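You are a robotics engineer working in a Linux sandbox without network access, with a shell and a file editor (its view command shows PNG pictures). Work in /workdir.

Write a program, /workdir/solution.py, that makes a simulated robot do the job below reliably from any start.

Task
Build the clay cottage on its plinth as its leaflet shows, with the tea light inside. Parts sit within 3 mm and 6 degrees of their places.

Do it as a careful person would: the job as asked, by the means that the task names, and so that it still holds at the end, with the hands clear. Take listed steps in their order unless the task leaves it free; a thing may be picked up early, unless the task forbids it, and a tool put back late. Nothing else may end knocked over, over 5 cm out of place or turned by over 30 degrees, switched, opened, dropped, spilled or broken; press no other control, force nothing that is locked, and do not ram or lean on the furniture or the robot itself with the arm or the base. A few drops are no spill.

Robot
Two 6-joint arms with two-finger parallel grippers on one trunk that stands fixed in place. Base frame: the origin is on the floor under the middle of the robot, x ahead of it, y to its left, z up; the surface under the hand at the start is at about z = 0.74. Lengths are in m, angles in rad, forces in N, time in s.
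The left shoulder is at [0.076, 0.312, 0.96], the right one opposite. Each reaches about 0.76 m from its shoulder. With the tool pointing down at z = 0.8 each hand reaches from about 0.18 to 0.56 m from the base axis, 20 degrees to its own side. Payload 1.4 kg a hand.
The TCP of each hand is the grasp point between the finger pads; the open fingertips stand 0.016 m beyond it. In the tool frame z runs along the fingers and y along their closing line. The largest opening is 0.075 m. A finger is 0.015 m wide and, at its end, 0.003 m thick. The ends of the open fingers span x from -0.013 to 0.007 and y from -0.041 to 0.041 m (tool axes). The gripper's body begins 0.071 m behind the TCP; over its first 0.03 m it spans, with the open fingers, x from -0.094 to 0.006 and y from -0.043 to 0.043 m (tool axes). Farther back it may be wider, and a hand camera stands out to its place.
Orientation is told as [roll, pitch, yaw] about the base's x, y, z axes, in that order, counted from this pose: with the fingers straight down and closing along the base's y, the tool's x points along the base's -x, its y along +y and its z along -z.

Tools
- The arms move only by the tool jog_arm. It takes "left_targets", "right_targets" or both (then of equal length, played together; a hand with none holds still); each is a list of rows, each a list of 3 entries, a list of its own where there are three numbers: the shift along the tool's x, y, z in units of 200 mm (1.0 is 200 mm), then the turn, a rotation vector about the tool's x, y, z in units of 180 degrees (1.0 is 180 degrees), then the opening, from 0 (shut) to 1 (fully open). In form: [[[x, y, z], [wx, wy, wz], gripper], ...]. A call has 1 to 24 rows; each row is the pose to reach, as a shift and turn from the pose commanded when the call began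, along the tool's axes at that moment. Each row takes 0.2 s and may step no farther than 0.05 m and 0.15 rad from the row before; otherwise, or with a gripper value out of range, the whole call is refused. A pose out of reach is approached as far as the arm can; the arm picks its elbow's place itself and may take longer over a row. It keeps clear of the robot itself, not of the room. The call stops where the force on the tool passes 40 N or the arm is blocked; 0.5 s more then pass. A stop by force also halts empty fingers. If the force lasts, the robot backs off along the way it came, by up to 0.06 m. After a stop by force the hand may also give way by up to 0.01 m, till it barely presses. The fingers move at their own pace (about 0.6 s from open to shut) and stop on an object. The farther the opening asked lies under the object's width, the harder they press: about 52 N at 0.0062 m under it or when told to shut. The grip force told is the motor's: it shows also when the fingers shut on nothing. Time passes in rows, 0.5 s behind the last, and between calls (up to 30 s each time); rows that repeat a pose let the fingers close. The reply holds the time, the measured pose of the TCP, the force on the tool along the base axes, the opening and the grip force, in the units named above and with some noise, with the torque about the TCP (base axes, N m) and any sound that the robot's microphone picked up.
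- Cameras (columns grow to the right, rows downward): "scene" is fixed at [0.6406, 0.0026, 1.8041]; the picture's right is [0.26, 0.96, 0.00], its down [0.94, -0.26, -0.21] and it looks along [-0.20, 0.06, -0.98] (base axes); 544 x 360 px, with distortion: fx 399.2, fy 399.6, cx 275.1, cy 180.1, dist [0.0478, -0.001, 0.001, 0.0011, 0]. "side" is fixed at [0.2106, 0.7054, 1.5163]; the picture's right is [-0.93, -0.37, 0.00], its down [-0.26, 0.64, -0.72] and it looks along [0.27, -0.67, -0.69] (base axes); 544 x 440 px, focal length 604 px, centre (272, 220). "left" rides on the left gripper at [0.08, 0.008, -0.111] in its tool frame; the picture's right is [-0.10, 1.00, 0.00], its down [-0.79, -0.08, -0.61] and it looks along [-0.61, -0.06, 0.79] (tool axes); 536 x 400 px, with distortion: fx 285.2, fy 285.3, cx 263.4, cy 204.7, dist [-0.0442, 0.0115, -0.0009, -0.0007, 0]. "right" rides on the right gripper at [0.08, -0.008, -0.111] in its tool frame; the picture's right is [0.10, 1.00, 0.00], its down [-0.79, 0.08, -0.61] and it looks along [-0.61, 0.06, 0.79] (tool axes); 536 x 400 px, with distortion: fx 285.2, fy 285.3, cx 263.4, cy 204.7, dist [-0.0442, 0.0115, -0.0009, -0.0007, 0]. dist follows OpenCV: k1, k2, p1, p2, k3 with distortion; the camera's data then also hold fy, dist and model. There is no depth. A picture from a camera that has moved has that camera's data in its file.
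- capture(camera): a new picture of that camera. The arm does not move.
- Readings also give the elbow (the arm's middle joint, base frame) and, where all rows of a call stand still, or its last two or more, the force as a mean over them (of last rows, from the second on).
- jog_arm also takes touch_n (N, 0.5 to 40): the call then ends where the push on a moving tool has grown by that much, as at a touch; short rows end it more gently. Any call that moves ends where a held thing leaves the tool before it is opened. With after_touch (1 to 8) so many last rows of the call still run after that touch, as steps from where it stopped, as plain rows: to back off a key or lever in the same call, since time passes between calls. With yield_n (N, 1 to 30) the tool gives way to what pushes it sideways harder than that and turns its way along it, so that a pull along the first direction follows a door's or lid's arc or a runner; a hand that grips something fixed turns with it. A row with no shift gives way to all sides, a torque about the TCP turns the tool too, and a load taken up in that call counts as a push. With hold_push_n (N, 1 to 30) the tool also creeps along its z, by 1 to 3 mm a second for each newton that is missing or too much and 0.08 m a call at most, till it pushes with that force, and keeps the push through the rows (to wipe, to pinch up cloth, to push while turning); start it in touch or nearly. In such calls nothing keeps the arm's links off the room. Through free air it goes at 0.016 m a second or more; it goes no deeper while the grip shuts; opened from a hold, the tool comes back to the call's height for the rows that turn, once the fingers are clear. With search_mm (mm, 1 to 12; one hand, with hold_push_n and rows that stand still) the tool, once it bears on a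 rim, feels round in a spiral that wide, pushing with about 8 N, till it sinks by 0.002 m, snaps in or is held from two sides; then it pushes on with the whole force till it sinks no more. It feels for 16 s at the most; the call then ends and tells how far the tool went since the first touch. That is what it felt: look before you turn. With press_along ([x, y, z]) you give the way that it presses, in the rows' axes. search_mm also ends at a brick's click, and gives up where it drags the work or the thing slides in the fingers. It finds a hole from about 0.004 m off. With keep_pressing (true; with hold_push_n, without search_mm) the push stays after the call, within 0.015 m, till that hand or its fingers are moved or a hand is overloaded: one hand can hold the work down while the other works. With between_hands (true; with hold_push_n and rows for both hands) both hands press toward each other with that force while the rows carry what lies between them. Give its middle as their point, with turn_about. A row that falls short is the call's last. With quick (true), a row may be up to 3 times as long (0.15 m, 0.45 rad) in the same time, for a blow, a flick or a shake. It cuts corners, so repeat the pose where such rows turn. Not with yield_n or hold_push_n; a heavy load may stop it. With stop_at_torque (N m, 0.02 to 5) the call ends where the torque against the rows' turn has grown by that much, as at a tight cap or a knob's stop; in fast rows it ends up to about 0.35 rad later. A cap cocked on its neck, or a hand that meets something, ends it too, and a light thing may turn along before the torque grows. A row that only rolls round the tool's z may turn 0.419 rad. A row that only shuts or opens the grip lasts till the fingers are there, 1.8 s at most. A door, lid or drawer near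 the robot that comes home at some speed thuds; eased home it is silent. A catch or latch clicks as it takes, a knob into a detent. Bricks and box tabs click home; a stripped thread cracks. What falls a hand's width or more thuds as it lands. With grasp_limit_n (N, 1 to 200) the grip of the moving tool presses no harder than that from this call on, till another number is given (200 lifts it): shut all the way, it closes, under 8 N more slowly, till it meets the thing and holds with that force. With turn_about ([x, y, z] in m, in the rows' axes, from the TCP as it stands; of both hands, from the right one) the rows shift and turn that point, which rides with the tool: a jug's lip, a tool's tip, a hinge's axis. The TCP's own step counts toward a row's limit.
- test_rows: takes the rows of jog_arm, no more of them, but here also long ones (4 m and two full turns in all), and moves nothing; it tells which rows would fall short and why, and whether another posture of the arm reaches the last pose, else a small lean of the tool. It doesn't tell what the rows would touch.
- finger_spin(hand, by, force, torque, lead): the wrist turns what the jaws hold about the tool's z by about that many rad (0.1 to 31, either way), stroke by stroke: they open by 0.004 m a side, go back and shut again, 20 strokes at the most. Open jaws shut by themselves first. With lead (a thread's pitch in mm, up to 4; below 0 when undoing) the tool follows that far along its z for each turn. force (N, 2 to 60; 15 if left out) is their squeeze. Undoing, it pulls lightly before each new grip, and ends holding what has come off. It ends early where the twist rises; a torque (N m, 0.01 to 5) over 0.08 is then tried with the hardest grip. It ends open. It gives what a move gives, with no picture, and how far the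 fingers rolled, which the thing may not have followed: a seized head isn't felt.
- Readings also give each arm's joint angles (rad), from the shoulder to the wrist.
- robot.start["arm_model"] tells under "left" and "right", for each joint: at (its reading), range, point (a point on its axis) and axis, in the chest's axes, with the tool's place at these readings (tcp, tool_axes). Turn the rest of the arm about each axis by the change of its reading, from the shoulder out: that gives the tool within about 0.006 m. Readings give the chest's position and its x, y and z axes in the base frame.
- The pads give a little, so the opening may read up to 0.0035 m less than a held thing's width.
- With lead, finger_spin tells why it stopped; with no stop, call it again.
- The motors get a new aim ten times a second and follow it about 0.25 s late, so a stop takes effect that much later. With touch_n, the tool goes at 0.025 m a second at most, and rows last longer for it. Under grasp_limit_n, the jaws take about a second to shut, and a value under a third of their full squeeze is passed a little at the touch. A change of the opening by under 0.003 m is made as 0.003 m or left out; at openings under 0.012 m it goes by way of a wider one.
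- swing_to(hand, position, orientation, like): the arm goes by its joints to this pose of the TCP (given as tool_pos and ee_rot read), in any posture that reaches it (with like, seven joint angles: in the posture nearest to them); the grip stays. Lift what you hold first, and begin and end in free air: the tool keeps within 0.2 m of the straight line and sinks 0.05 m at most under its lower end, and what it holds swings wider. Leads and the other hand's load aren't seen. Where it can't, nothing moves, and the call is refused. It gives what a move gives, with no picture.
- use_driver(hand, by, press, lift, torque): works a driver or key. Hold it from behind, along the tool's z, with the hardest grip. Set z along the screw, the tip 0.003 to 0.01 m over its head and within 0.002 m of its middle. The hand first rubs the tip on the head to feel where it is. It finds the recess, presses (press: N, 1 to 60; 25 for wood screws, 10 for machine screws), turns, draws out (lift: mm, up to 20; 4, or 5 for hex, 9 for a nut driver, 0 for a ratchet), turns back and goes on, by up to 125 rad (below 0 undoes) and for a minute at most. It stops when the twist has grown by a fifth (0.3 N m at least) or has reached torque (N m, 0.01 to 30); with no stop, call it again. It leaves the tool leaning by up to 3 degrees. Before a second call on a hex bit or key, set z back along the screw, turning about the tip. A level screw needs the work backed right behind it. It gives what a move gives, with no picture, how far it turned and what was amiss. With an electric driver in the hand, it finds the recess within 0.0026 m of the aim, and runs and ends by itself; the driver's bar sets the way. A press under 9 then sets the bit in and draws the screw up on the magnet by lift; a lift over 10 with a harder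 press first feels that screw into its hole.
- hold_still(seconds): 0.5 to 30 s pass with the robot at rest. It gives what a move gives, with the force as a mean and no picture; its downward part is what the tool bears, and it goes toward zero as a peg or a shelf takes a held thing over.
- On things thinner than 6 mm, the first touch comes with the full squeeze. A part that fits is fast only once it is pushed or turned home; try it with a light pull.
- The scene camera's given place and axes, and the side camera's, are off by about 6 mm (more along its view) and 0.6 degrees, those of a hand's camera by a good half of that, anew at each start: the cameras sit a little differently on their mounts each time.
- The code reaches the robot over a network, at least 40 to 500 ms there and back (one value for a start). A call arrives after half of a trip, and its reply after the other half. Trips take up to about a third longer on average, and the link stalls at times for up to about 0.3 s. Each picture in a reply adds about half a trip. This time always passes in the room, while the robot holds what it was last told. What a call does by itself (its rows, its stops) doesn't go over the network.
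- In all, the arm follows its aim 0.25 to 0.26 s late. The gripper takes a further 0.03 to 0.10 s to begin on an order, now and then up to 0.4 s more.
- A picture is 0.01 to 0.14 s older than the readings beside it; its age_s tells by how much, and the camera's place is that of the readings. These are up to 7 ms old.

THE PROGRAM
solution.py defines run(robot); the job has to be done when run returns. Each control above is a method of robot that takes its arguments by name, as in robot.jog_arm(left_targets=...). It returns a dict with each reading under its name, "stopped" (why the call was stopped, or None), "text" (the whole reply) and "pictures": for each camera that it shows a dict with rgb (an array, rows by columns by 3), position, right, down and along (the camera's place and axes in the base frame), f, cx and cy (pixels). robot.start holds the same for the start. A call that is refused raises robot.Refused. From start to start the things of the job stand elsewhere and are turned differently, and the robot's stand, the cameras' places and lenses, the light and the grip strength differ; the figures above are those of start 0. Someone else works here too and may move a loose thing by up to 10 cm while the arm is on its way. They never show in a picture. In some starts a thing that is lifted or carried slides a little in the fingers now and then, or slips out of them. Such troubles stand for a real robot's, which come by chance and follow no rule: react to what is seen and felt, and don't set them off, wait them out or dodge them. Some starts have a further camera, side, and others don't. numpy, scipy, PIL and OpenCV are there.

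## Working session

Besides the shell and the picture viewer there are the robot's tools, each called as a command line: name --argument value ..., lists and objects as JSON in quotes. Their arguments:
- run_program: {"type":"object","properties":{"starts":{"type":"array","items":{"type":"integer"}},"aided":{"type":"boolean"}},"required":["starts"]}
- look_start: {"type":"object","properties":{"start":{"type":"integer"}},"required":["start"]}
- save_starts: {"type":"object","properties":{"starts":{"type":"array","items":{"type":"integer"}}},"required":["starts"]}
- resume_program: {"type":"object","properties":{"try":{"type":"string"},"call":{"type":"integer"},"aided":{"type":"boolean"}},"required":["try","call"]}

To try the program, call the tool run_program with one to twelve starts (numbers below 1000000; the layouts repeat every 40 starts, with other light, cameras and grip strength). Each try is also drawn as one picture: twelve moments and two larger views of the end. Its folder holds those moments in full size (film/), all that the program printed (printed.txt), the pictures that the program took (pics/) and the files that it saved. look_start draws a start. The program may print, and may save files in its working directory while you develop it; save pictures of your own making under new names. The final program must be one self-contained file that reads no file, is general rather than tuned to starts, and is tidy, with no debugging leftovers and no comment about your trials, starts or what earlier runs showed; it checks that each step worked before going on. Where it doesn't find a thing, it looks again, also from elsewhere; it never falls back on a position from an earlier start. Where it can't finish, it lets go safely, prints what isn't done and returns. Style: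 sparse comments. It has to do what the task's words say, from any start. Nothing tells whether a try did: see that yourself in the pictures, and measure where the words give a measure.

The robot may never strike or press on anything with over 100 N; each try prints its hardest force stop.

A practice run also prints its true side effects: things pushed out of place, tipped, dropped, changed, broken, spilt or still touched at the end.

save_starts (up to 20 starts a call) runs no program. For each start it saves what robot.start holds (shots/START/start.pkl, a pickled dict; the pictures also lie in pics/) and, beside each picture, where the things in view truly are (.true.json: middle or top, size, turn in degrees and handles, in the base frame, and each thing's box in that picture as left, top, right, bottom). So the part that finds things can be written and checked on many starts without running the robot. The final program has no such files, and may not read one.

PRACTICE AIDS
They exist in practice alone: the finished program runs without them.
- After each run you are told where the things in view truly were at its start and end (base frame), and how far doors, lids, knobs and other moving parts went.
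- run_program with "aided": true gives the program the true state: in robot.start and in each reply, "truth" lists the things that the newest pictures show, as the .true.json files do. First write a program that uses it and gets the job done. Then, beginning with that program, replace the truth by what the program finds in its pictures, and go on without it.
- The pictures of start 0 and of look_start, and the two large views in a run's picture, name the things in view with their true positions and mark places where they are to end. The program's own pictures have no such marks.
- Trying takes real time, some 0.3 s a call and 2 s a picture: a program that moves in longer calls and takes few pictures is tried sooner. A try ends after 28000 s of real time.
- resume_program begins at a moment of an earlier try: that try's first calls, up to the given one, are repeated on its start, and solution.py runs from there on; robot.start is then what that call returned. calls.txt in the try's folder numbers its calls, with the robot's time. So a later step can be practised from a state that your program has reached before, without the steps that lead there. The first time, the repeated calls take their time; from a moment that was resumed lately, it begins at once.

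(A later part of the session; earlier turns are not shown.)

```bash
cd /workdir && sed -n 480,600p src/i_job.py; cat src/h_plan.py
```

```text
                break
            force += 250 * short
        part.put(self.plinth, socket, ON_PLINTH if part.kind in PLATES else spread(1, 0.7))
        self.attempts[part] += 1
        self.release(hand, plan.width, part)
        self.locate(part)
        return True

    def carry(self, part, plan):
        self.station(part, plan)
        if not self.holder(part):
            self.pick(part, plan)
        self.place(part, plan)

    # ------------------------------------------------------------ the whole

    def advance(self, part, noise):
        """Takes the next step that brings a part to its place."""
        if part.parent is self.plinth:
            self.locate(part)
            if self.seated(part) or part.parent is self.plinth and self.straighten(part, noise):
                return
            if self.covers(part):
                while self.covers(part):
                    part = self.covers(part)[0]
                return self.carry(part, self.rest_plan(part))
        if len(self.riders(self.plinth)) < 2 and not self.holder(part) and self.slides < 3 and self.bring_near(self.plinth):
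            self.slides += 1
            return
        board = next((self.world[name] for name in STORE if part.parent is self.world[name]), None)
        if board and self.put_back(board):
            return
        plan = self.direct_plan(part, noise)
        if board and plan.cost > AWKWARD + noise and self.bring_near(board):
            return
        if plan.cost > HOPELESS + noise:
            if np.isinf(self.takes(part).min()) and self.fetch(part):
                return
            if not self.holder(part) and (part.parent or noise > 1) and self.bring_near(self.plinth, noise > 1):
                return
            plan = self.relay_plan(part)
        self.carry(part, plan)

    def next_part(self):
        """Of the first step that isn't finished, the part in the hand or else the nearest."""
        for step in STEPS:
            if parts := [self.world[name] for name in step if not self.seated(self.world[name])]:
                return min(parts, key=lambda part: (not self.holder(part), part.T[0, 3] if part.known else 0))

    def recover(self, part):
        for hand in self.hands:
            if self.world.crowd([hand.held]).room(hand_shape(hand.T, hand.opening)) < 0.02:
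                hand.withdraw()
        for hand in self.free_hands():
            hand.park()
        for thing in self.plinth, *(gable for gable in self.gables() if not self.covers(gable)):
            self.locate(thing)
        if not self.holder(part):
            self.locate(part)

    def review(self):
        """Looks at the cottage from all round, and searches for any part that doesn't show where it should."""
        riders, views = self.riders(self.plinth), []
        outside = [part for part in riders if part.kind not in ('tea light', 'wall') or not self.covers(part)]
        for angle in 45, 135, 225, 315:
            points = app(self.plinth.T, np.array([[0, 12, 40], [60, 0, 20], [-60, 0, 20]]) * MM)
            views.append(self.look_at(points, [self.plinth, *outside], 0.27, 40 * DEG, ignore=riders, towards=self.plinth.T[:3, :3] @ rz(angle * DEG)[0]))
        for part in outside:
            if any(view.found[part].absent for view in views) and not any(view.found[part].good for view in views):
                self.locate(part)

    def build(self):
        tries, troubles = collections.Counter(), collections.Counter()
        troubled, reviewed = False, set()
        while (part := self.next_part()) or None not in reviewed:
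            tries[part] += not troubled
            if tries[part] + troubles[part] > TRIES:
                return
            stage, held = part and part.kind, next((hand.held for hand in self.hands if hand.held), None)
            try:
                if troubled or part and not part.known:
                    self.recover(part or self.plinth)
                    troubled = False
                elif held and (held is not part or troubles[part] % 2 == 0):
                    self.carry(held, self.rest_plan(held))
                elif stage in {None, *COVERS.values()} - reviewed and not held:
                    self.review()
                    reviewed.add(stage)
                else:
                    reviewed.discard(None)
                    self.advance(part, 0.4 * troubles[part])
            except Trouble as trouble:
                print(f'Trying again: {trouble}.')
                troubles[part] += 1
                troubled = True

    def finish(self):
        """Sets down whatever is still held, takes the hands away and reports."""
        for planner, hand in itertools.product((self.rest_plan, self.relay_plan, self.relay_plan), self.hands):
            with contextlib.suppress(Trouble):
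                if hand.held:
                    self.carry(hand.held, planner(hand.held))
                hand.park()
        missing = [part.name for part in self.parts if not self.seated(part)]
        print('Not in place: ' + ', '.join(missing) + '.' if missing else 'The cottage is built.')


def run(robot):
    job = Job(robot)
    for _ in range(3):
        try:
            job.get_bearings()
        except Trouble as trouble:
            print(f'Looking again: {trouble}.')
        else:
            job.build()
            break
    job.finish()


# ---------------------------------------------------------------- choosing grasps and viewpoints

# Per kind, in millimetres and degrees: the point between the pads, the closing line's heading,
# the width there, how far the TCP stays behind that point, and a cost for the less sure holds.
GABLE_PINCHES = [(0, 0, 68, 0, 8, 0, 0), (16, 0, 57, 0, 8, 0, 0.3), (-16, 0, 57, 0, 8, 0, 0.3)]
PINCHES = {
    'plinth': [(x, y, -3.5, yaw + flip, width, 11.5, cost) for flip in (0, 180)
               for x, y, yaw, width, cost in [(0, 12, 0, 56.4, 0), (0, 12, 90, 59.2, 0), (0, 58.5, 0, 19, 0.5), (54, -55, 0, 26.1, 0.7)]],
    'tea light': [(0, 0, 13, 0, 38, 10, 0), (0, 0, 14, 0, 38, 11, 0.2)],
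    'doorway gable': GABLE_PINCHES,
    'window gable': GABLE_PINCHES,
    'wall': [(x, 0, z, 0, 8, 0, abs(x) / 60 + (z - 45) / 40) for x in (0, -12, 12) for z in (45, 52)],
    'fence': [(x, 0, 30, 0, 7, 1, abs(x) / 50) for x in (0, -11, 11)],
    'door': [(0, 0, 38, 0, 7, 0, 0), (5, 0, 37, 0, 7, 3, 0.4), (-5, 0, 37, 0, 7, 3, 0.4)],
    'roof': [(2, 0, z, yaw, 20, 10.5, cost) for yaw in (0, 180) for z, cost in [(15, 0), (17, 0.5)]] + [
        (0, y, z, yaw, 48.4, 11.5, 0.5 + z / 8 + abs(y) / 60) for yaw in (90, 270) for y in (0, -34, 34) for z in (6, 7.5)],
    'ridge': [(0, y, 16.5, 90, 22, 9, abs(y) / 50) for y in (0, -20, 20)],
    'chimney': [(0, 0, 24, 0, 18.5, 8, 0)],
    'poplar': [(0, 0, 38, 0, 24.5, 6, 0)],
    'round tree': [(0, 0, 26, 0, 32, 7, 0)],
}
# A move sets a part's leading corner off its place by u, v and z, with the part tipped lengthwise and leaning
# crosswise, and pushes it along, across and down. Millimetres, degrees and newtons.
Move = collections.namedtuple('Move', 'u v z tip lean along across down', defaults=(0,) * 5)
# Where a part may catch: the move to wait in, the stages that lead on, and the height and the play that show it is through.
Gate = collections.namedtuple('Gate', 'hover stages through play', defaults=(np.inf,))
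HOME = Move(0, 0, 0, down=3)


def across_groove(u, tip, rest):
    """A leaning plate is swept over a groove till its lower edge meets the far side, and is stood up in it."""
    return [[Move(u, -2.5, 7.3, tip, 8), Move(u, -2.5, 7.3, tip, 8, down=2.5), Move(u, 0.4, 6, tip, 8, across=3.5, down=2.5)],
            [Move(u, 0.4, max(rest, 4), tip, 8, across=0.7, down=2.5), Move(u, 0, rest, tip, down=2.5)]]


def along_groove(tip, rest):
    """A tipped part is pushed on till its lower end meets the end of its hollow, and is set level."""
    return [[Move(0.4, 0, rest - 0.5, tip, along=3, down=1.5)], [Move(0.4, 0, rest / 3, 0.6 * tip, along=2.5, down=2), HOME]]


def groove(u, tip, rest):
    return Gate(Move(u, -2.5, 12, tip, 8), across_groove(u, tip, rest) + along_groove(tip, rest), 4)


def hole(depth, play=np.inf):
    return Gate(Move(0, 0, depth + 3), [[Move(0, 0, depth - 5)], [HOME]], depth / 2, play)


# A leaning trunk dips into its hole, is drawn against the far side and stood up.
PLANTING = Gate(Move(0, -3, 12, 0, 14), [[Move(0, -3, 7, 0, 14), Move(0, -3, 7, 0, 14, down=2), Move(0, 0.8, 6, 0, 14, across=1.9, down=2)],
                                         [Move(0, 0.4, 5, 0, 7, across=1, down=2.5), Move(0, 0, 3, down=2)], [HOME]], 4)
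GATES = {
    'tea light': [Gate(Move(-3, 0, 8, 8), [[Move(-3, 0, 2.5, 8), Move(-3, 0, 2.5, 8, down=2)]] + along_groove(8, 2), 2.8)],
    'doorway gable': [groove(-3, 5, 1.6)],
    'window gable': [groove(-3, 5, 1.6)],
    # A wall first passes between the gables; at the end it pushes each gable's foot, which sets them upright.
    'wall': [Gate(Move(-2.5, 0, 68, 8), [[Move(-2.5, 0, 60, 8), Move(1.2, 0, 57, 8)], [Move(0.6, 0, 51, 5.6), Move(0, 0, 45)]], 56),
             Gate(Move(0, -2.5, 12, 0, 8), across_groove(0, 0, 2.5) + [[Move(0.6, 0, 2.5, along=2.2)], [Move(-0.6, 0, 2.5, along=-2.2)], [HOME]], 4)],
    'fence': [groove(-3, 6, 2.9)],
    'door': [groove(-2.5, 8.5, 5)],
    'roof': [Gate(Move(-5, 0, 5), [[Move(-5, 0, 0), Move(-5, 0, 0, down=1.5), Move(0, 0, 0, down=1.5)]], 2.8, 1.5)],
    'ridge': [hole(9, 1.5)],
    'chimney': [hole(8)],
    'poplar': [PLANTING],
    'round tree': [PLANTING],
}
ONTO_TABLE = Gate(Move(0, 0, 8), [[Move(0, 0, -5)]], 7)
TAKE_GAP, LEAVE_GAP = 0.013, 0.008
AWKWARD, HOPELESS = 4.0, 6.5
Plan = collections.namedtuple('Plan', 'cost hand width take base leave')


def stroke_of(kind):
    return max(STROKE, (GATES[kind][0].hover.z + 11) * MM)


def sole(kind):
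    return MODELS[kind].verts[MODELS[kind].verts[:, 2] < 1e-6]


def lead(kind, move, side):
    """A move, mirrored and turned by the matrix side: the part's pose from its place, the leading corner, and the force."""
    corner = sole(kind).max(0) * (move.tip > 0, move.lean > 0, 0)
    offset = spot(move.u, move.v, move.z) @ pose(corner, turn(np.array([-move.lean, move.tip, 0]) * DEG)) @ pose(-corner)
    return pose(R=side) @ offset @ pose(R=side.T), side @ corner, side @ (move.along, move.across, -move.down)


def symmetry(kind):
    return np.array([spot(0, 0, 0, yaw) for yaw in range(0, 360, 20 if kind in ROUND else 360 if kind in ('roof', 'plinth') else 180)])


@functools.lru_cache(maxsize=None)
def grasps(kind):
    """Tool poses in the part's frame, with their widths and costs."""
    itself = Crowd([] if kind == 'plinth' else [Block(MODELS[kind], np.eye(4))], -1)
    found = [(spot(x, y, z, yaw) @ tool_pose((0, 0, 0), pitch=pitch * DEG) @ spot(0, 0, -depth), width * MM, cost)
             for x, y, z, yaw, width, depth, cost in PINCHES[kind] for pitch in np.linspace(-60, 60, 17)]
    return tuple(map(np.array, zip(*[(G, width, cost) for G, width, cost in found if itself.room(hand_shape(G, width + 0.004)) > 0])))


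def strain(hand, tools, stroke):
    """What it costs an arm to hold tool poses and to rise from them."""
    room = np.minimum(hand.tool.solve(tools)[1], hand.tool.solve(raised(tools, stroke))[1] + 0.04)
    lean = ((np.arcsin(-tools[..., 2, 0].clip(-1, 1)) - 10 * DEG) / (50 * DEG)) ** 2 + tools[..., 2, 1] ** 2
    rear = (tools[..., 0, :3] @ WRIST.verts.T).min(-1) + tools[..., 0, 3]
    return np.where((room > 0.07) & (rear > TRUNK.verts[:, 0].max() + 0.01), lean + 1.5 * (1 - room / 0.3).clip(0) ** 2, np.inf)


class Stand:
    """A part at one pose, with each grasp in each of the part's symmetric turns."""

    def __init__(self, hands, kind, T, bodies, gap, stroke=STROKE, holds=None):
        self.G, self.widths, self.base_costs = holds or grasps(kind)
        self.hands, self.turns, self.T, self.gap, self.stroke = hands, symmetry(kind), T, gap, stroke
        self.tools = T @ self.turns @ self.G[:, None]
        flat = [body for body in bodies if body.model.mats[0] in (LAWN, WOOD)]
        self.flat, self.tall = Crowd(flat), Crowd([body for body in bodies if body not in flat], 0)
        self.closeness = np.full(self.tools.shape[:2], np.nan)

    def costs(self, move=np.eye(4)):
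        """Per arm, grasp and turn, with the part and its surroundings moved as given."""
        strains = np.array([strain(hand, move @ self.tools, self.stroke) for hand in self.hands])
        for g, k in np.argwhere(np.isfinite(strains).any(0) & np.isnan(self.closeness)):
            low, high, top = (hand_shape(raised(self.tools[g, k], h), self.widths[g] + self.gap) for h in (0, 0.02, 0.04))
            room = self.tall.room(low + high + top[:1]) if self.flat.room(low) > 0.0004 else 0
            self.closeness[g, k] = 2 * np.exp(-room / 0.003) + 0.4 * np.exp(-room / 0.015) if room > 0.0012 else np.inf
        return strains + np.nan_to_num(self.closeness, nan=np.inf, posinf=np.inf)


def best_plan(world, takes, target, base, noise=0.0):
    """The cheapest grasp, given what each costs where the part is, that also suits a target on a base."""
    leaves = target.costs()
    total = takes.min(2) + leaves.min(2) + target.base_costs + world.rng.uniform(0, noise, takes.shape[:2])
    h, g = np.unravel_index(total.argmin(), total.shape)
    here, there = target.turns[takes[h, g].argmin()], target.turns[leaves[h, g].argmin()]
    return Plan(total[h, g], world.hands[h], target.widths[g], here @ target.G[g], base, inv(base.T) @ target.T @ there @ inv(here))


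def finished_before(kind):
    """The kinds and places of the parts that may be on the plinth when one of this kind comes."""
    kinds = [dict.fromkeys(name.rstrip(' 12') for name in step) for step in STEPS]
    last = next(k for k, step in enumerate(kinds) if kind in step)
    return [(other, place) for step in kinds[:last + 1] for other in step for place in PLACES[other]]


def viewpoint(world, hands, points, distance, steepness, ignore=(), busy=(), across=np.zeros(3), towards=np.zeros(3)):
    """A hand, and a pose from which its camera sees the points from about that far and that steeply."""
    rng, n, target = world.rng, 4000, points.mean(0)
    busy = [*busy, *(block for hand in world.hands if hand.held for block in hand.shape())]
    options = []
    for hand in hands:
        T = np.tile(np.eye(4), (n, 1, 1))
        T[:, :3, :3] = Rotation.from_euler('xyz', rng.uniform((-25, -45, -180), (25, 20, 180), (n, 3)), degrees=True).as_matrix() @ DOWN
        seen = rng.uniform((-0.5, -0.55, 1), (0.5, -0.15, 1), (n, 3))
        seen *= (rng.uniform(0.85, 1.6, n) * distance / norm(seen))[:, None]
        T[:, :3, 3] = target - np.einsum('nij,nj->ni', T[:, :3, :3], app(hand.camera.local, seen))
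        T[0], seen[0] = hand.T, app(inv(hand.camera.T), target)
        eyes = (T @ hand.camera.local)[:, :3, 3]
        rays = (target - eyes) / norm(seen)[:, None]
        q, room = hand.tool.solve(T)
        cost = ((np.arcsin(-rays[:, 2]) - steepness) / (20 * DEG)) ** 2 + 2 * np.abs(np.log(norm(seen) / distance)) + 1.5 * np.abs(rays @ across)
        cost += 2 * (norm(towards) - rays @ towards) + 0.1 * norm(q - hand.tool.q) + 0.5 * np.abs(seen[:, 0] / seen[:, 2]) - 0.4 * (np.arange(n) == 0)
        usable = (room > 0.12) & (T[:, 2, 3] > CRUISE + 0.02) & (np.abs(seen[:, 0]) < 0.55 * seen[:, 2]) & (np.abs(seen[:, 1] / seen[:, 2] + 0.35) < 0.25)
        options += [(cost[k], hand, T[k], q[k], eyes[k]) for k in np.flatnonzero(usable)]
    crowd, screens = world.crowd(extra=keep_out(busy)), world.crowd(ignore, busy)
    best = np.inf, None, None
    for cost, hand, T, q, eye in sorted(options, key=cheapness):
        if cost > best[0]:
            break
        lines = points + np.linspace(0.04, 0.85, 45)[:, None, None] * (eye - points)
        cost += 4 * np.mean(screens.distances(lines.reshape(-1, 3)).reshape(45, -1).min(0) < 0)
        if cost < best[0]:
            gripper, wrist, _, *limbs = arm_shape(hand.s, q, FULL_OPENING)
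            if crowd.room([gripper, wrist, *limbs]) > 0.028:
                best = cost, hand, T
    return best[1:]
```

```bash
cd /workdir && cat src/g_hand.py src/f_scene.py
```

```text
# ---------------------------------------------------------------- moving

CRUISE, STROKE, ARM_PAD = TABLE + 0.1, 0.045, 0.045
LEVEL = np.array([1, 1, 0, 0, 0, 1])
# Per joint: the torque per radian that it lags behind its order, and how far friction lets it lag.
STIFFNESS = np.array([80, 80, 80, 10, 10, 10])
STICKING = np.array([1.8, 6.5, 4, 3, 3, 2.8]) * 1e-3


class Trouble(Exception):
    """A step did not go as planned."""


def lifted(q, by):
    """The arm drawn up at the shoulder, with the hand keeping its lean as far as it can."""
    q = q.copy()
    q[1] -= by
    q[3] = min(q[3] + by, UPPER[3] - 0.1)
    return q


def hand_shape(T, opening):
    return [Block(gripper_at(round(opening * 1e4)), T), Block(WRIST, T)]


def arm_shape(s, q, opening):
    frames = links(s, q)
    return hand_shape(frames[-1], opening) + [Block(model, frames[j]) for j, model in LIMBS.items()]


@functools.lru_cache(maxsize=None)
def padded(model):
    model = copy.copy(model)
    model.hulls = [planes - (0, 0, 0, ARM_PAD) for planes in model.hulls]
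    model.bounds = model.bounds[0] - ARM_PAD, model.bounds[1] + ARM_PAD
    return model


def keep_out(blocks):
    """The room that the robot keeps free round an arm."""
    return [Block(padded(block.model), block.T) for block in blocks]


class Hand:
    """One arm with its gripper and camera. Poses are true ones unless they are called orders."""

    def __init__(self, world, side):
        self.world, self.robot, self.side, self.s = world, world.robot, side, SIGN[side]
        start = self.robot.start
        self.tool = Tool(world.filter, self.s, np.delete(start[side + '_joint angles'], 2))
        self.camera = Frame(world.filter, side)
        self.camera.put(self.tool, camera_mount(self.s), spread((2, 2, 4), 0.25))
        self.body = Frame(world.filter, 'gripper', GRIPPER)
        self.body.put(self.tool, np.eye(4), spread(0.03, 0.01))
        self.held, self.width = None, 0.0
        self.note(start)
        self.order = self.aim = self.read_pose()
        self.grip = self.opening
        self.home = tool_pose(shoulder(self.s) + rz(self.s * 55 * DEG) @ (0.3, 0, 0.03), self.s * 55 * DEG, 10 * DEG)

    def note(self, reply):
        self.tool.read(np.delete(reply[self.side + '_joint angles'], 2))
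        self.opening = reply[self.side + '_grip_width']
        self.body.model = gripper_at(round(self.opening * 1e4))

    @property
    def T(self):
        return self.tool.T

    def shape(self):
        return arm_shape(self.s, self.tool.q, self.opening)

    def read_pose(self):
        return links(self.s, self.tool.reading)[-1]

    def orders_for(self, postures):
        """Orders that lead through true postures, each joint being told a little more for its friction."""
        readings = self.tool.readings_for(postures).clip(LOWER + 0.012, UPPER - 0.012)
        steps = np.diff([self.tool.reading, *readings], axis=0)
        self.aim = links(self.s, readings[-1])[-1]
        return [links(self.s, q)[-1] for q in readings + STICKING * (steps / STICKING / 0.3).clip(-1, 1)]

    def joints_for(self, T):
        q = solve_joints(self.s, T)
        q = q.clip(LOWER + self.tool.errors[0], UPPER + self.tool.errors[0])
        if norm(difference(links(self.s, q)[-1], T) * (1, 1, 1, 0.1, 0.1, 0.1)) > 0.012:
            raise Trouble(f"a pose is out of the {self.side} arm's reach")
        return q

    def pressing(self, T, point, force):
        """The posture to aim at so that the soft arm, held up at a pose, pushes with a force at a point."""
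        q = self.joints_for(T)
        torques = [F[:3, :3] @ axis @ np.cross(point - F[:3, 3], force) for F, axis in zip(links(self.s, q), joint_axes(self.s))]
        return q + torques / STIFFNESS

    def send(self, orders, grips=None):
        """Plays orders as rows. Returns whether all of them ran."""
        grips = grips or [self.grip] * len(orders)
        for first in range(0, len(orders), 24):
            batch = list(zip(orders, grips))[first:first + 24]
            steps = [(log(inv(self.order) @ T), grip) for T, grip in batch]
            rows = [[(d[:3] / 0.2).tolist(), (d[3:] / np.pi).tolist(), float(np.clip(grip / FULL_OPENING, 0, 1))] for d, grip in steps]
            try:
                reply = self.robot.jog_arm(**{self.side + '_targets': rows})
            except self.robot.Refused as refusal:
                raise Trouble(f'the {self.side} arm refused a move: {refusal}') from None
            self.note(reply)
            whole = not reply['stopped'] and 'out of reach' not in reply['text']
            self.order, self.grip = batch[-1]
            if not whole:
                self.order = self.aim = self.read_pose()
            if self.held and self.opening < self.width - 0.005:
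                part, self.held = self.held, None
                part.lose()
                raise Trouble(f'the {part.kind} slipped out of the fingers')
            if 'other arm' in reply['text'] or reply['stopped']:
                raise Trouble(f'the {self.side} arm was stopped')
            if not whole:
                return False
        return True

    def towards(self, goals, step):
        """Orders that lead through the goals in straight lines."""
        orders = [self.order]
        for goal in goals:
            origin, gap = orders[-1], log(inv(orders[-1]) @ goal)
            n = int(max(norm(gap[:3]) / step, norm(gap[3:]) / min(0.13, 5 * step))) + 1
            orders += [between(origin, goal, (k + 1) / n) for k in range(n)]
        return orders[1:]

    def follow(self, postures, step):
        return self.send(self.towards(self.orders_for(postures), step))

    def go(self, *poses, step=0.02):
        return self.follow([self.joints_for(T) for T in poses], step)

    def settle(self, free=True):
        """Learns from where a move has ended what the robot takes its order to be. Large gaps count only in free air."""
        gap = difference(self.read_pose(), self.aim)
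        usual = gap.clip(-spread(3, 1), spread(3, 1))
        self.order = moved(self.order, 0.3 * usual + (gap - usual) * free)

    def lower(self, T, step=0.02):
        """Goes down through what should be free air, a short way at a time."""
        start = self.T
        count = int((start[2, 3] - T[2, 3]) / 0.026) + 1 if start[2, 3] > T[2, 3] else 1
        for k in range(count):
            goal = between(start, T, (k + 1) / count)
            self.go(goal, step=step)
            if self.T[2, 3] > goal[2, 3] + 0.008:
                self.send([self.order] * 3)
            if self.T[2, 3] > goal[2, 3] + 0.01:
                self.go(raised(self.T, 0.01))
                raise Trouble(f'the {self.side} hand came down on something')
            self.settle(False)

        """Moves the fingers, with the arm at ease where it is."""
        self.go(self.T)
        self.send([self.order], [opening])

    def route(self, goal, margin=0.02):
        """Joint waypoints to a posture, over everything that stands in the way."""
        start, rng = self.tool.q, self.world.rng
        crowd = self.world.crowd([self.held], keep_out(self.world.other(self).shape()))
        unknown = Crowd([], CRUISE - margin)

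        def room(q):
            gripper, wrist, _, *limbs = arm_shape(self.s, q, self.opening)
            blocks = [gripper, wrist, *limbs] + ([Block(self.held.model, gripper.T @ self.held.local)] if self.held else [])
            ahead = app(inv(links(self.s, q)[0]) @ gripper.T, (-0.044, 0, -0.1663))[0]
            return gripper.T[:3, 3], np.r_[crowd.rooms(blocks), ahead - 0.04, unknown.room(blocks)]

        ends = [room(start), room(goal)]
        slopes = np.r_[np.full(len(crowd.solids) + 2, 0.15), 0.3]

        @functools.lru_cache(maxsize=None)
        def free(a, b):
            way = np.linspace(a, b, int(np.abs(np.subtract(a, b)) @ (20, 20, 16, 10, 10, 5)) + 2)
            for at, left in map(room, rng.permutation(way)):
                needed = np.minimum(*[had - 0.003 + slopes * norm(at - end) for end, had in ends])
                if np.any(left < needed.clip(max=margin)):
                    return False
            return True

        lifts = sorted(itertools.product((0, 0.1, 0.2, 0.35, 0.5), repeat=2), key=lambda pair: sum(pair) + max(pair))
        ways = [(start, lifted(start, up), lifted(goal, down), goal) for up, down in lifts]
        for _ in range(60):
            via = lifted(start + rng.uniform(0, 1, 6) * (goal - start) + rng.normal(0, 0.25, 6), rng.uniform(0.1, 0.7))
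            up, down = rng.choice((0, 0.1, 0.2, 0.35), 2)
            ways.append((start, lifted(start, up), via.clip(LOWER + 0.3, UPPER - 0.3), lifted(goal, down), goal))
        for way in ways:
            if all(free(tuple(a), tuple(b)) for a, b in zip(way, way[1:]) if norm(b - a) > 0):
                return way

    def travel(self, T, grip=None):
        """Goes to a pose in free air, if there is a way; the other arm makes room if it has to."""
        goal, other = self.joints_for(T), self.world.other(self)
        if T is not self.home and not other.held and Crowd(keep_out(other.shape()), 0).room(arm_shape(self.s, goal, self.opening)) < 0.015:
            other.park()
        way = self.route(goal)
        if way is None and T is not self.home and not other.held:
            other.park()
            way = self.route(goal)
        way = way or self.route(goal, 0.01)
        if way is None:
            return False
        postures = [q for a, b in zip(way, way[1:]) if norm(b - a) > 0
                    for q in np.linspace(a, b, int(np.abs(b - a) @ (14, 14, 12, 8, 8, 7) / 1.5) + 2)[1:]]
        orders = self.towards(self.orders_for(postures or [goal]), 0.04)
        grips = [self.grip if grip is None or k < len(orders) - 3 else grip for k in range(len(orders))]
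        if not self.send(orders, grips) and norm(self.T[:3, 3] - T[:3, 3]) > 0.02:
            raise Trouble(f'the {self.side} arm was stopped on its way')
        self.settle()
        return True

    def reach(self, T, grip=None):
        if not self.travel(T, grip):
            raise Trouble(f'there is no free way for the {self.side} arm')

    def over(self, T, least):
        """A pose with a clear way down to that height over another; at cruising height where the arm reaches so far."""
        crowd, low = self.world.crowd([self.held]), raised(T, least)
        inward = np.r_[(shoulder(self.s) - T[:3, 3])[:2], 0]
        inward /= norm(inward)

        def rooms(at):
            return crowd.rooms(hand_shape(at, self.opening) + ([Block(self.held.model, at @ self.held.local)] if self.held else []))

        rise, had = max(least, CRUISE + 0.02 - T[2, 3] + (0.05 if self.held else 0)), rooms(low) - 0.001
        needed = had.clip(max=np.clip(had.min(), 0.003, 0.01))
        changes = (0, 0), (0, 8), (15, 0), (0, 16), (30, 0), (0, -10), (-20, 0)
        for height, (pull, lean) in itertools.product(np.linspace(rise, least, 4), changes):
            above = moved(raised(T, height), np.r_[inward * pull * MM, np.cross((0, 0, lean * DEG), inward)])
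            way = np.array([between(above, low, share) for share in np.linspace(0, 1, 7)[:-1]])
            spare = self.tool.solve(way)[1]
            if spare[0] > 0.06 and spare.min() > 0 and rooms(above).min() > 0.015 and all(np.all(rooms(at) > needed) for at in way[1:]):
                return above
        return low

    def withdraw(self):
        """Rises straight out from between things, then on to cruising height."""
        ups = [raised(self.T, height) for height in (0, 0.015, 0.03, STROKE)]
        ups = [T for T in ups if self.tool.solve(T)[1] > -0.05] or ups[:1]
        self.go(ups[-1], step=0.012)
        self.go(self.over(self.T, 0))
        self.settle()

    def park(self):
        if norm(log(inv(self.T) @ self.home) * (1, 1, 1, 0.1, 0.1, 0.1)) > 0.06:
            self.travel(self.home)


# ---------------------------------------------------------------- the table

STILL, NUDGED, SHOVED = spread(0.03, 0.03), spread(2, 2.5), spread(7, 9)
ON_BOARD, ON_PLINTH = spread((0.8, 0.5, 0.3), (1, 0.4, 0.7)), spread((0.35, 0.35, 0.2), (0.6, 0.3, 0.5))
IN_FINGERS = spread((0.12, 0.05, 0.12), (0.08, 0.15, 0.08))
PUSHED, SLIPPED = spread((0.8, 0.2, 0.8), (0.5, 3, 0.5)), spread((4, 0.5, 5), (1, 12, 1))


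def camera_pose(picture):
    u, _, v = np.linalg.svd(np.c_[picture['right'], picture['down'], picture['along']])
    return pose(picture['position'], u @ v)


class World:
    """The things on the table, the hands and the cameras."""

    def __init__(self, robot):
        self.robot, self.filter = robot, Filter()
        self.rng = np.random.default_rng(0)
        self.things = {name: Frame(self.filter, name, MODELS[name.rstrip(' 12')]) for name in ['plinth', *STORE, *PARTS]}
        self.plinth = self.things['plinth']
        for board, slots in STORE.items():
            for name, local in slots.items():
                self[name].put(self[board], local, ON_BOARD)
        self.hands = [Hand(self, side) for side in SIGN]
        self.overhead = Frame(self.filter, 'scene')
        self.overhead.put(None, camera_pose(robot.start['pictures']['scene']), spread((4, 4, 8), 0.45))
        self.top, self.leaflets, self.clutter = None, [], []

    def __getitem__(self, name):
        return self.things[name]

    def other(self, hand):
        return self.hands[hand is self.hands[0]]

    def bodies(self):
        return [body for body in (*self.things.values(), *self.leaflets, *self.clutter, Block(TRUNK, np.eye(4))) if body.known]

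    def crowd(self, ignore=(), extra=()):
        return Crowd([body for body in (*self.bodies(), *extra) if body not in ignore])

    def view(self, hand=None):
        camera = hand.camera if hand else self.overhead
        picture = self.robot.capture(camera=camera.name)['pictures'][camera.name]
        screens = [Block(STAND, np.eye(4))]
        for h in self.hands:
            if h is hand:
                h.tool.read(solve_joints(h.s, camera_pose(picture) @ inv(camera_mount(h.s))))
            screens += [h.body] if h is hand else h.shape()
        return View(camera, picture, [*self.things.values(), *self.leaflets], screens)

    def socket(self, part):
        """The pose that the nearest place on its board or on the plinth gives a part."""
        places = PLACES[part.kind] if part.parent is self.plinth else [STORE[part.parent.name][part.name]]
        if part.kind == 'chimney' and part.parent is self['ridge'].parent is self.plinth:
            places = [self['ridge'].local @ ON_RIDGE]
        gaps = [inv(part.local) @ place @ S for place in places for S in symmetry(part.kind)]
        gap = min(gaps, key=lambda gap: norm(log(gap) * (1, 1, 1, 0.03, 0.03, 0.03)))
        return part.local @ gap @ pose(R=rz(-heading(gap) * (part.kind in ROUND)))

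    def strays(self, thing):
        """The ways in which a thing may have moved, from the likeliest on, each with the proof that it needs."""
        def loosen(sd):
            return functools.partial(thing.loosen, sd)

        def lean(angle):
            tilt = spot(0, 0, 4) @ pose(R=rx(angle * DEG)) @ spot(0, 0, -4)
            return functools.partial(thing.put, thing.parent, self.socket(thing) @ tilt, ON_PLINTH if thing.parent is self.plinth else ON_BOARD)

        if isinstance(thing.parent, Tool):
            return [(0.9, loosen(PUSHED)), (1.8, loosen(SLIPPED))]
        if thing.parent is None:
            upright = np.abs(thing.T[2, :3])
            return [(proof, loosen(sd * np.r_[1.1 - upright, 0.05 + upright / 2])) for proof, sd in [(0.5, NUDGED), (1, SHOVED)]]
        most = 5.7 if thing.parent is self.plinth else 8.5
        leans = [(0.7, lean(angle)) for angle in (-most, most) if thing.kind in PLATES]
        free = [(1.2, loosen(NUDGED)), (2, loosen(SHOVED))] if thing.parent is self.plinth else []
        return [(0.2, lean(0)), *leans, *free]

    def look(self, hand=None, focus=()):
        """Takes a picture and fits all that should show in it. Only what is held or in focus may have moved."""
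        view, things = self.view(hand), [thing for thing in self.things.values() if thing.known]
        held = [h.held for h in self.hands if h.held]
        for thing in things:
            thing.loosen(IN_FINGERS if thing in held else STILL)
        suspects = [([thing for thing in things if thing not in held], [(1, hand.tool.loosen)])] if hand else []
        for thing in filter({*focus, *held}.__contains__, things):
            suspects.append(([thing] + [part for part in things if part.parent is thing], self.strays(thing)))
        view.explain(things, suspects)
        return view

    def face(self, view, roof):
        """Tells a roof's eaves from its top by the dormer's blue window. Returns whether that showed."""
        window = np.array([(7.8 - 0.56 * z, y, 15.3 + z) for y in (-3, 0, 3) for z in (-1.5, 0, 1)]) * MM
        for half_turns in 0, 1:
            T = roof.T @ spot(0, 0, 0, 180 * half_turns)
            if np.mean(view.likeness(view.lens.pick(view.flat, view.lens.pixel(app(inv(view.camera.T) @ T, window))), BLUE, 1.5) > 0.4) > 0.5:
                if half_turns:
                    roof.put(None, T, NUDGED * (1, 1, 0.2, 0.1, 0.1, 1))
                    view.match([roof])
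                return True
        return False

    def floor(self, point):
        """The height of whatever a loose part would lie on there."""
        for thing in self.things.values():
            if thing.known and thing.name not in PARTS and np.all(np.abs(app(inv(thing.T), point)[:2]) < thing.model.verts.max(0)[:2]):
                return thing.T[2, 3]
        return TABLE

    def unseen(self, view, see_through=()):
        """The pixels that lie off the table, or are taken by what is known."""
        view.refresh()
        taken = np.isin(view.item, [k for k, body in enumerate(view.shown) if body not in see_through])
        return (cv2.dilate(np.uint8(taken), np.ones((5, 5))) > 0) | (cv2.dilate(np.uint8(view.over(self.top)), np.ones((7, 7))) == 0)

    def survey(self):
        """Learns from above where the table ends and what stands on it, the large things first."""
        self.leaflets = []
        view = self.view()
        self.top = view.table_top()
        for name in 'plinth', *STORE:
            self.spot(view, self[name])
        self.leaflets = list(view.leaflets(self.unseen(view)))
        view.bodies += self.leaflets
        self.clutter = view.clutter(self.unseen(view), 0.075)
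        view.bodies += self.clutter
        for name in 'tea light', 'roof 1', 'roof 2':
            self.spot(view, self[name])
        self.clutter += view.clutter(self.unseen(view), 0.03)
        return view

    def unclutter(self, thing):
        """Forgets the clutter that has turned out to be this thing."""
        self.clutter = [block for block in self.clutter if norm((app(block.T, block.model.middle) - thing.T[:3, 3])[:2]) > thing.model.radius]

    def spot(self, view, thing):
        """Searches a picture for a thing that is missing and stands upright."""
        if thing.known:
            return True
        stored = {self[name]: local for name, local in STORE.get(thing.name, {}).items() if self[name].parent is thing}
        group = [(thing.model, np.eye(4))] + [(part.model, local) for part, local in stored.items()]
        attitudes = [rz(angle * DEG) for angle in np.arange(0, 360, 360 if thing.kind in ROUND else 7.5)]
        floors = [self[name] for name in ('plinth', *STORE) if thing.name in PARTS and thing.last_seen is not None]
        score, T = view.search(group, attitudes, self.unseen(view, floors), self.floor)
        if score < 0.42:
            return False
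        thing.put(None, T, spread((60, 60, 0.7), (0.15, 0.15, 20)))
        thing.seen_at(T, view.camera, spread((4, 4, 30), (10, 10, 4)))
        view.match([thing, *stored])
        return True
```

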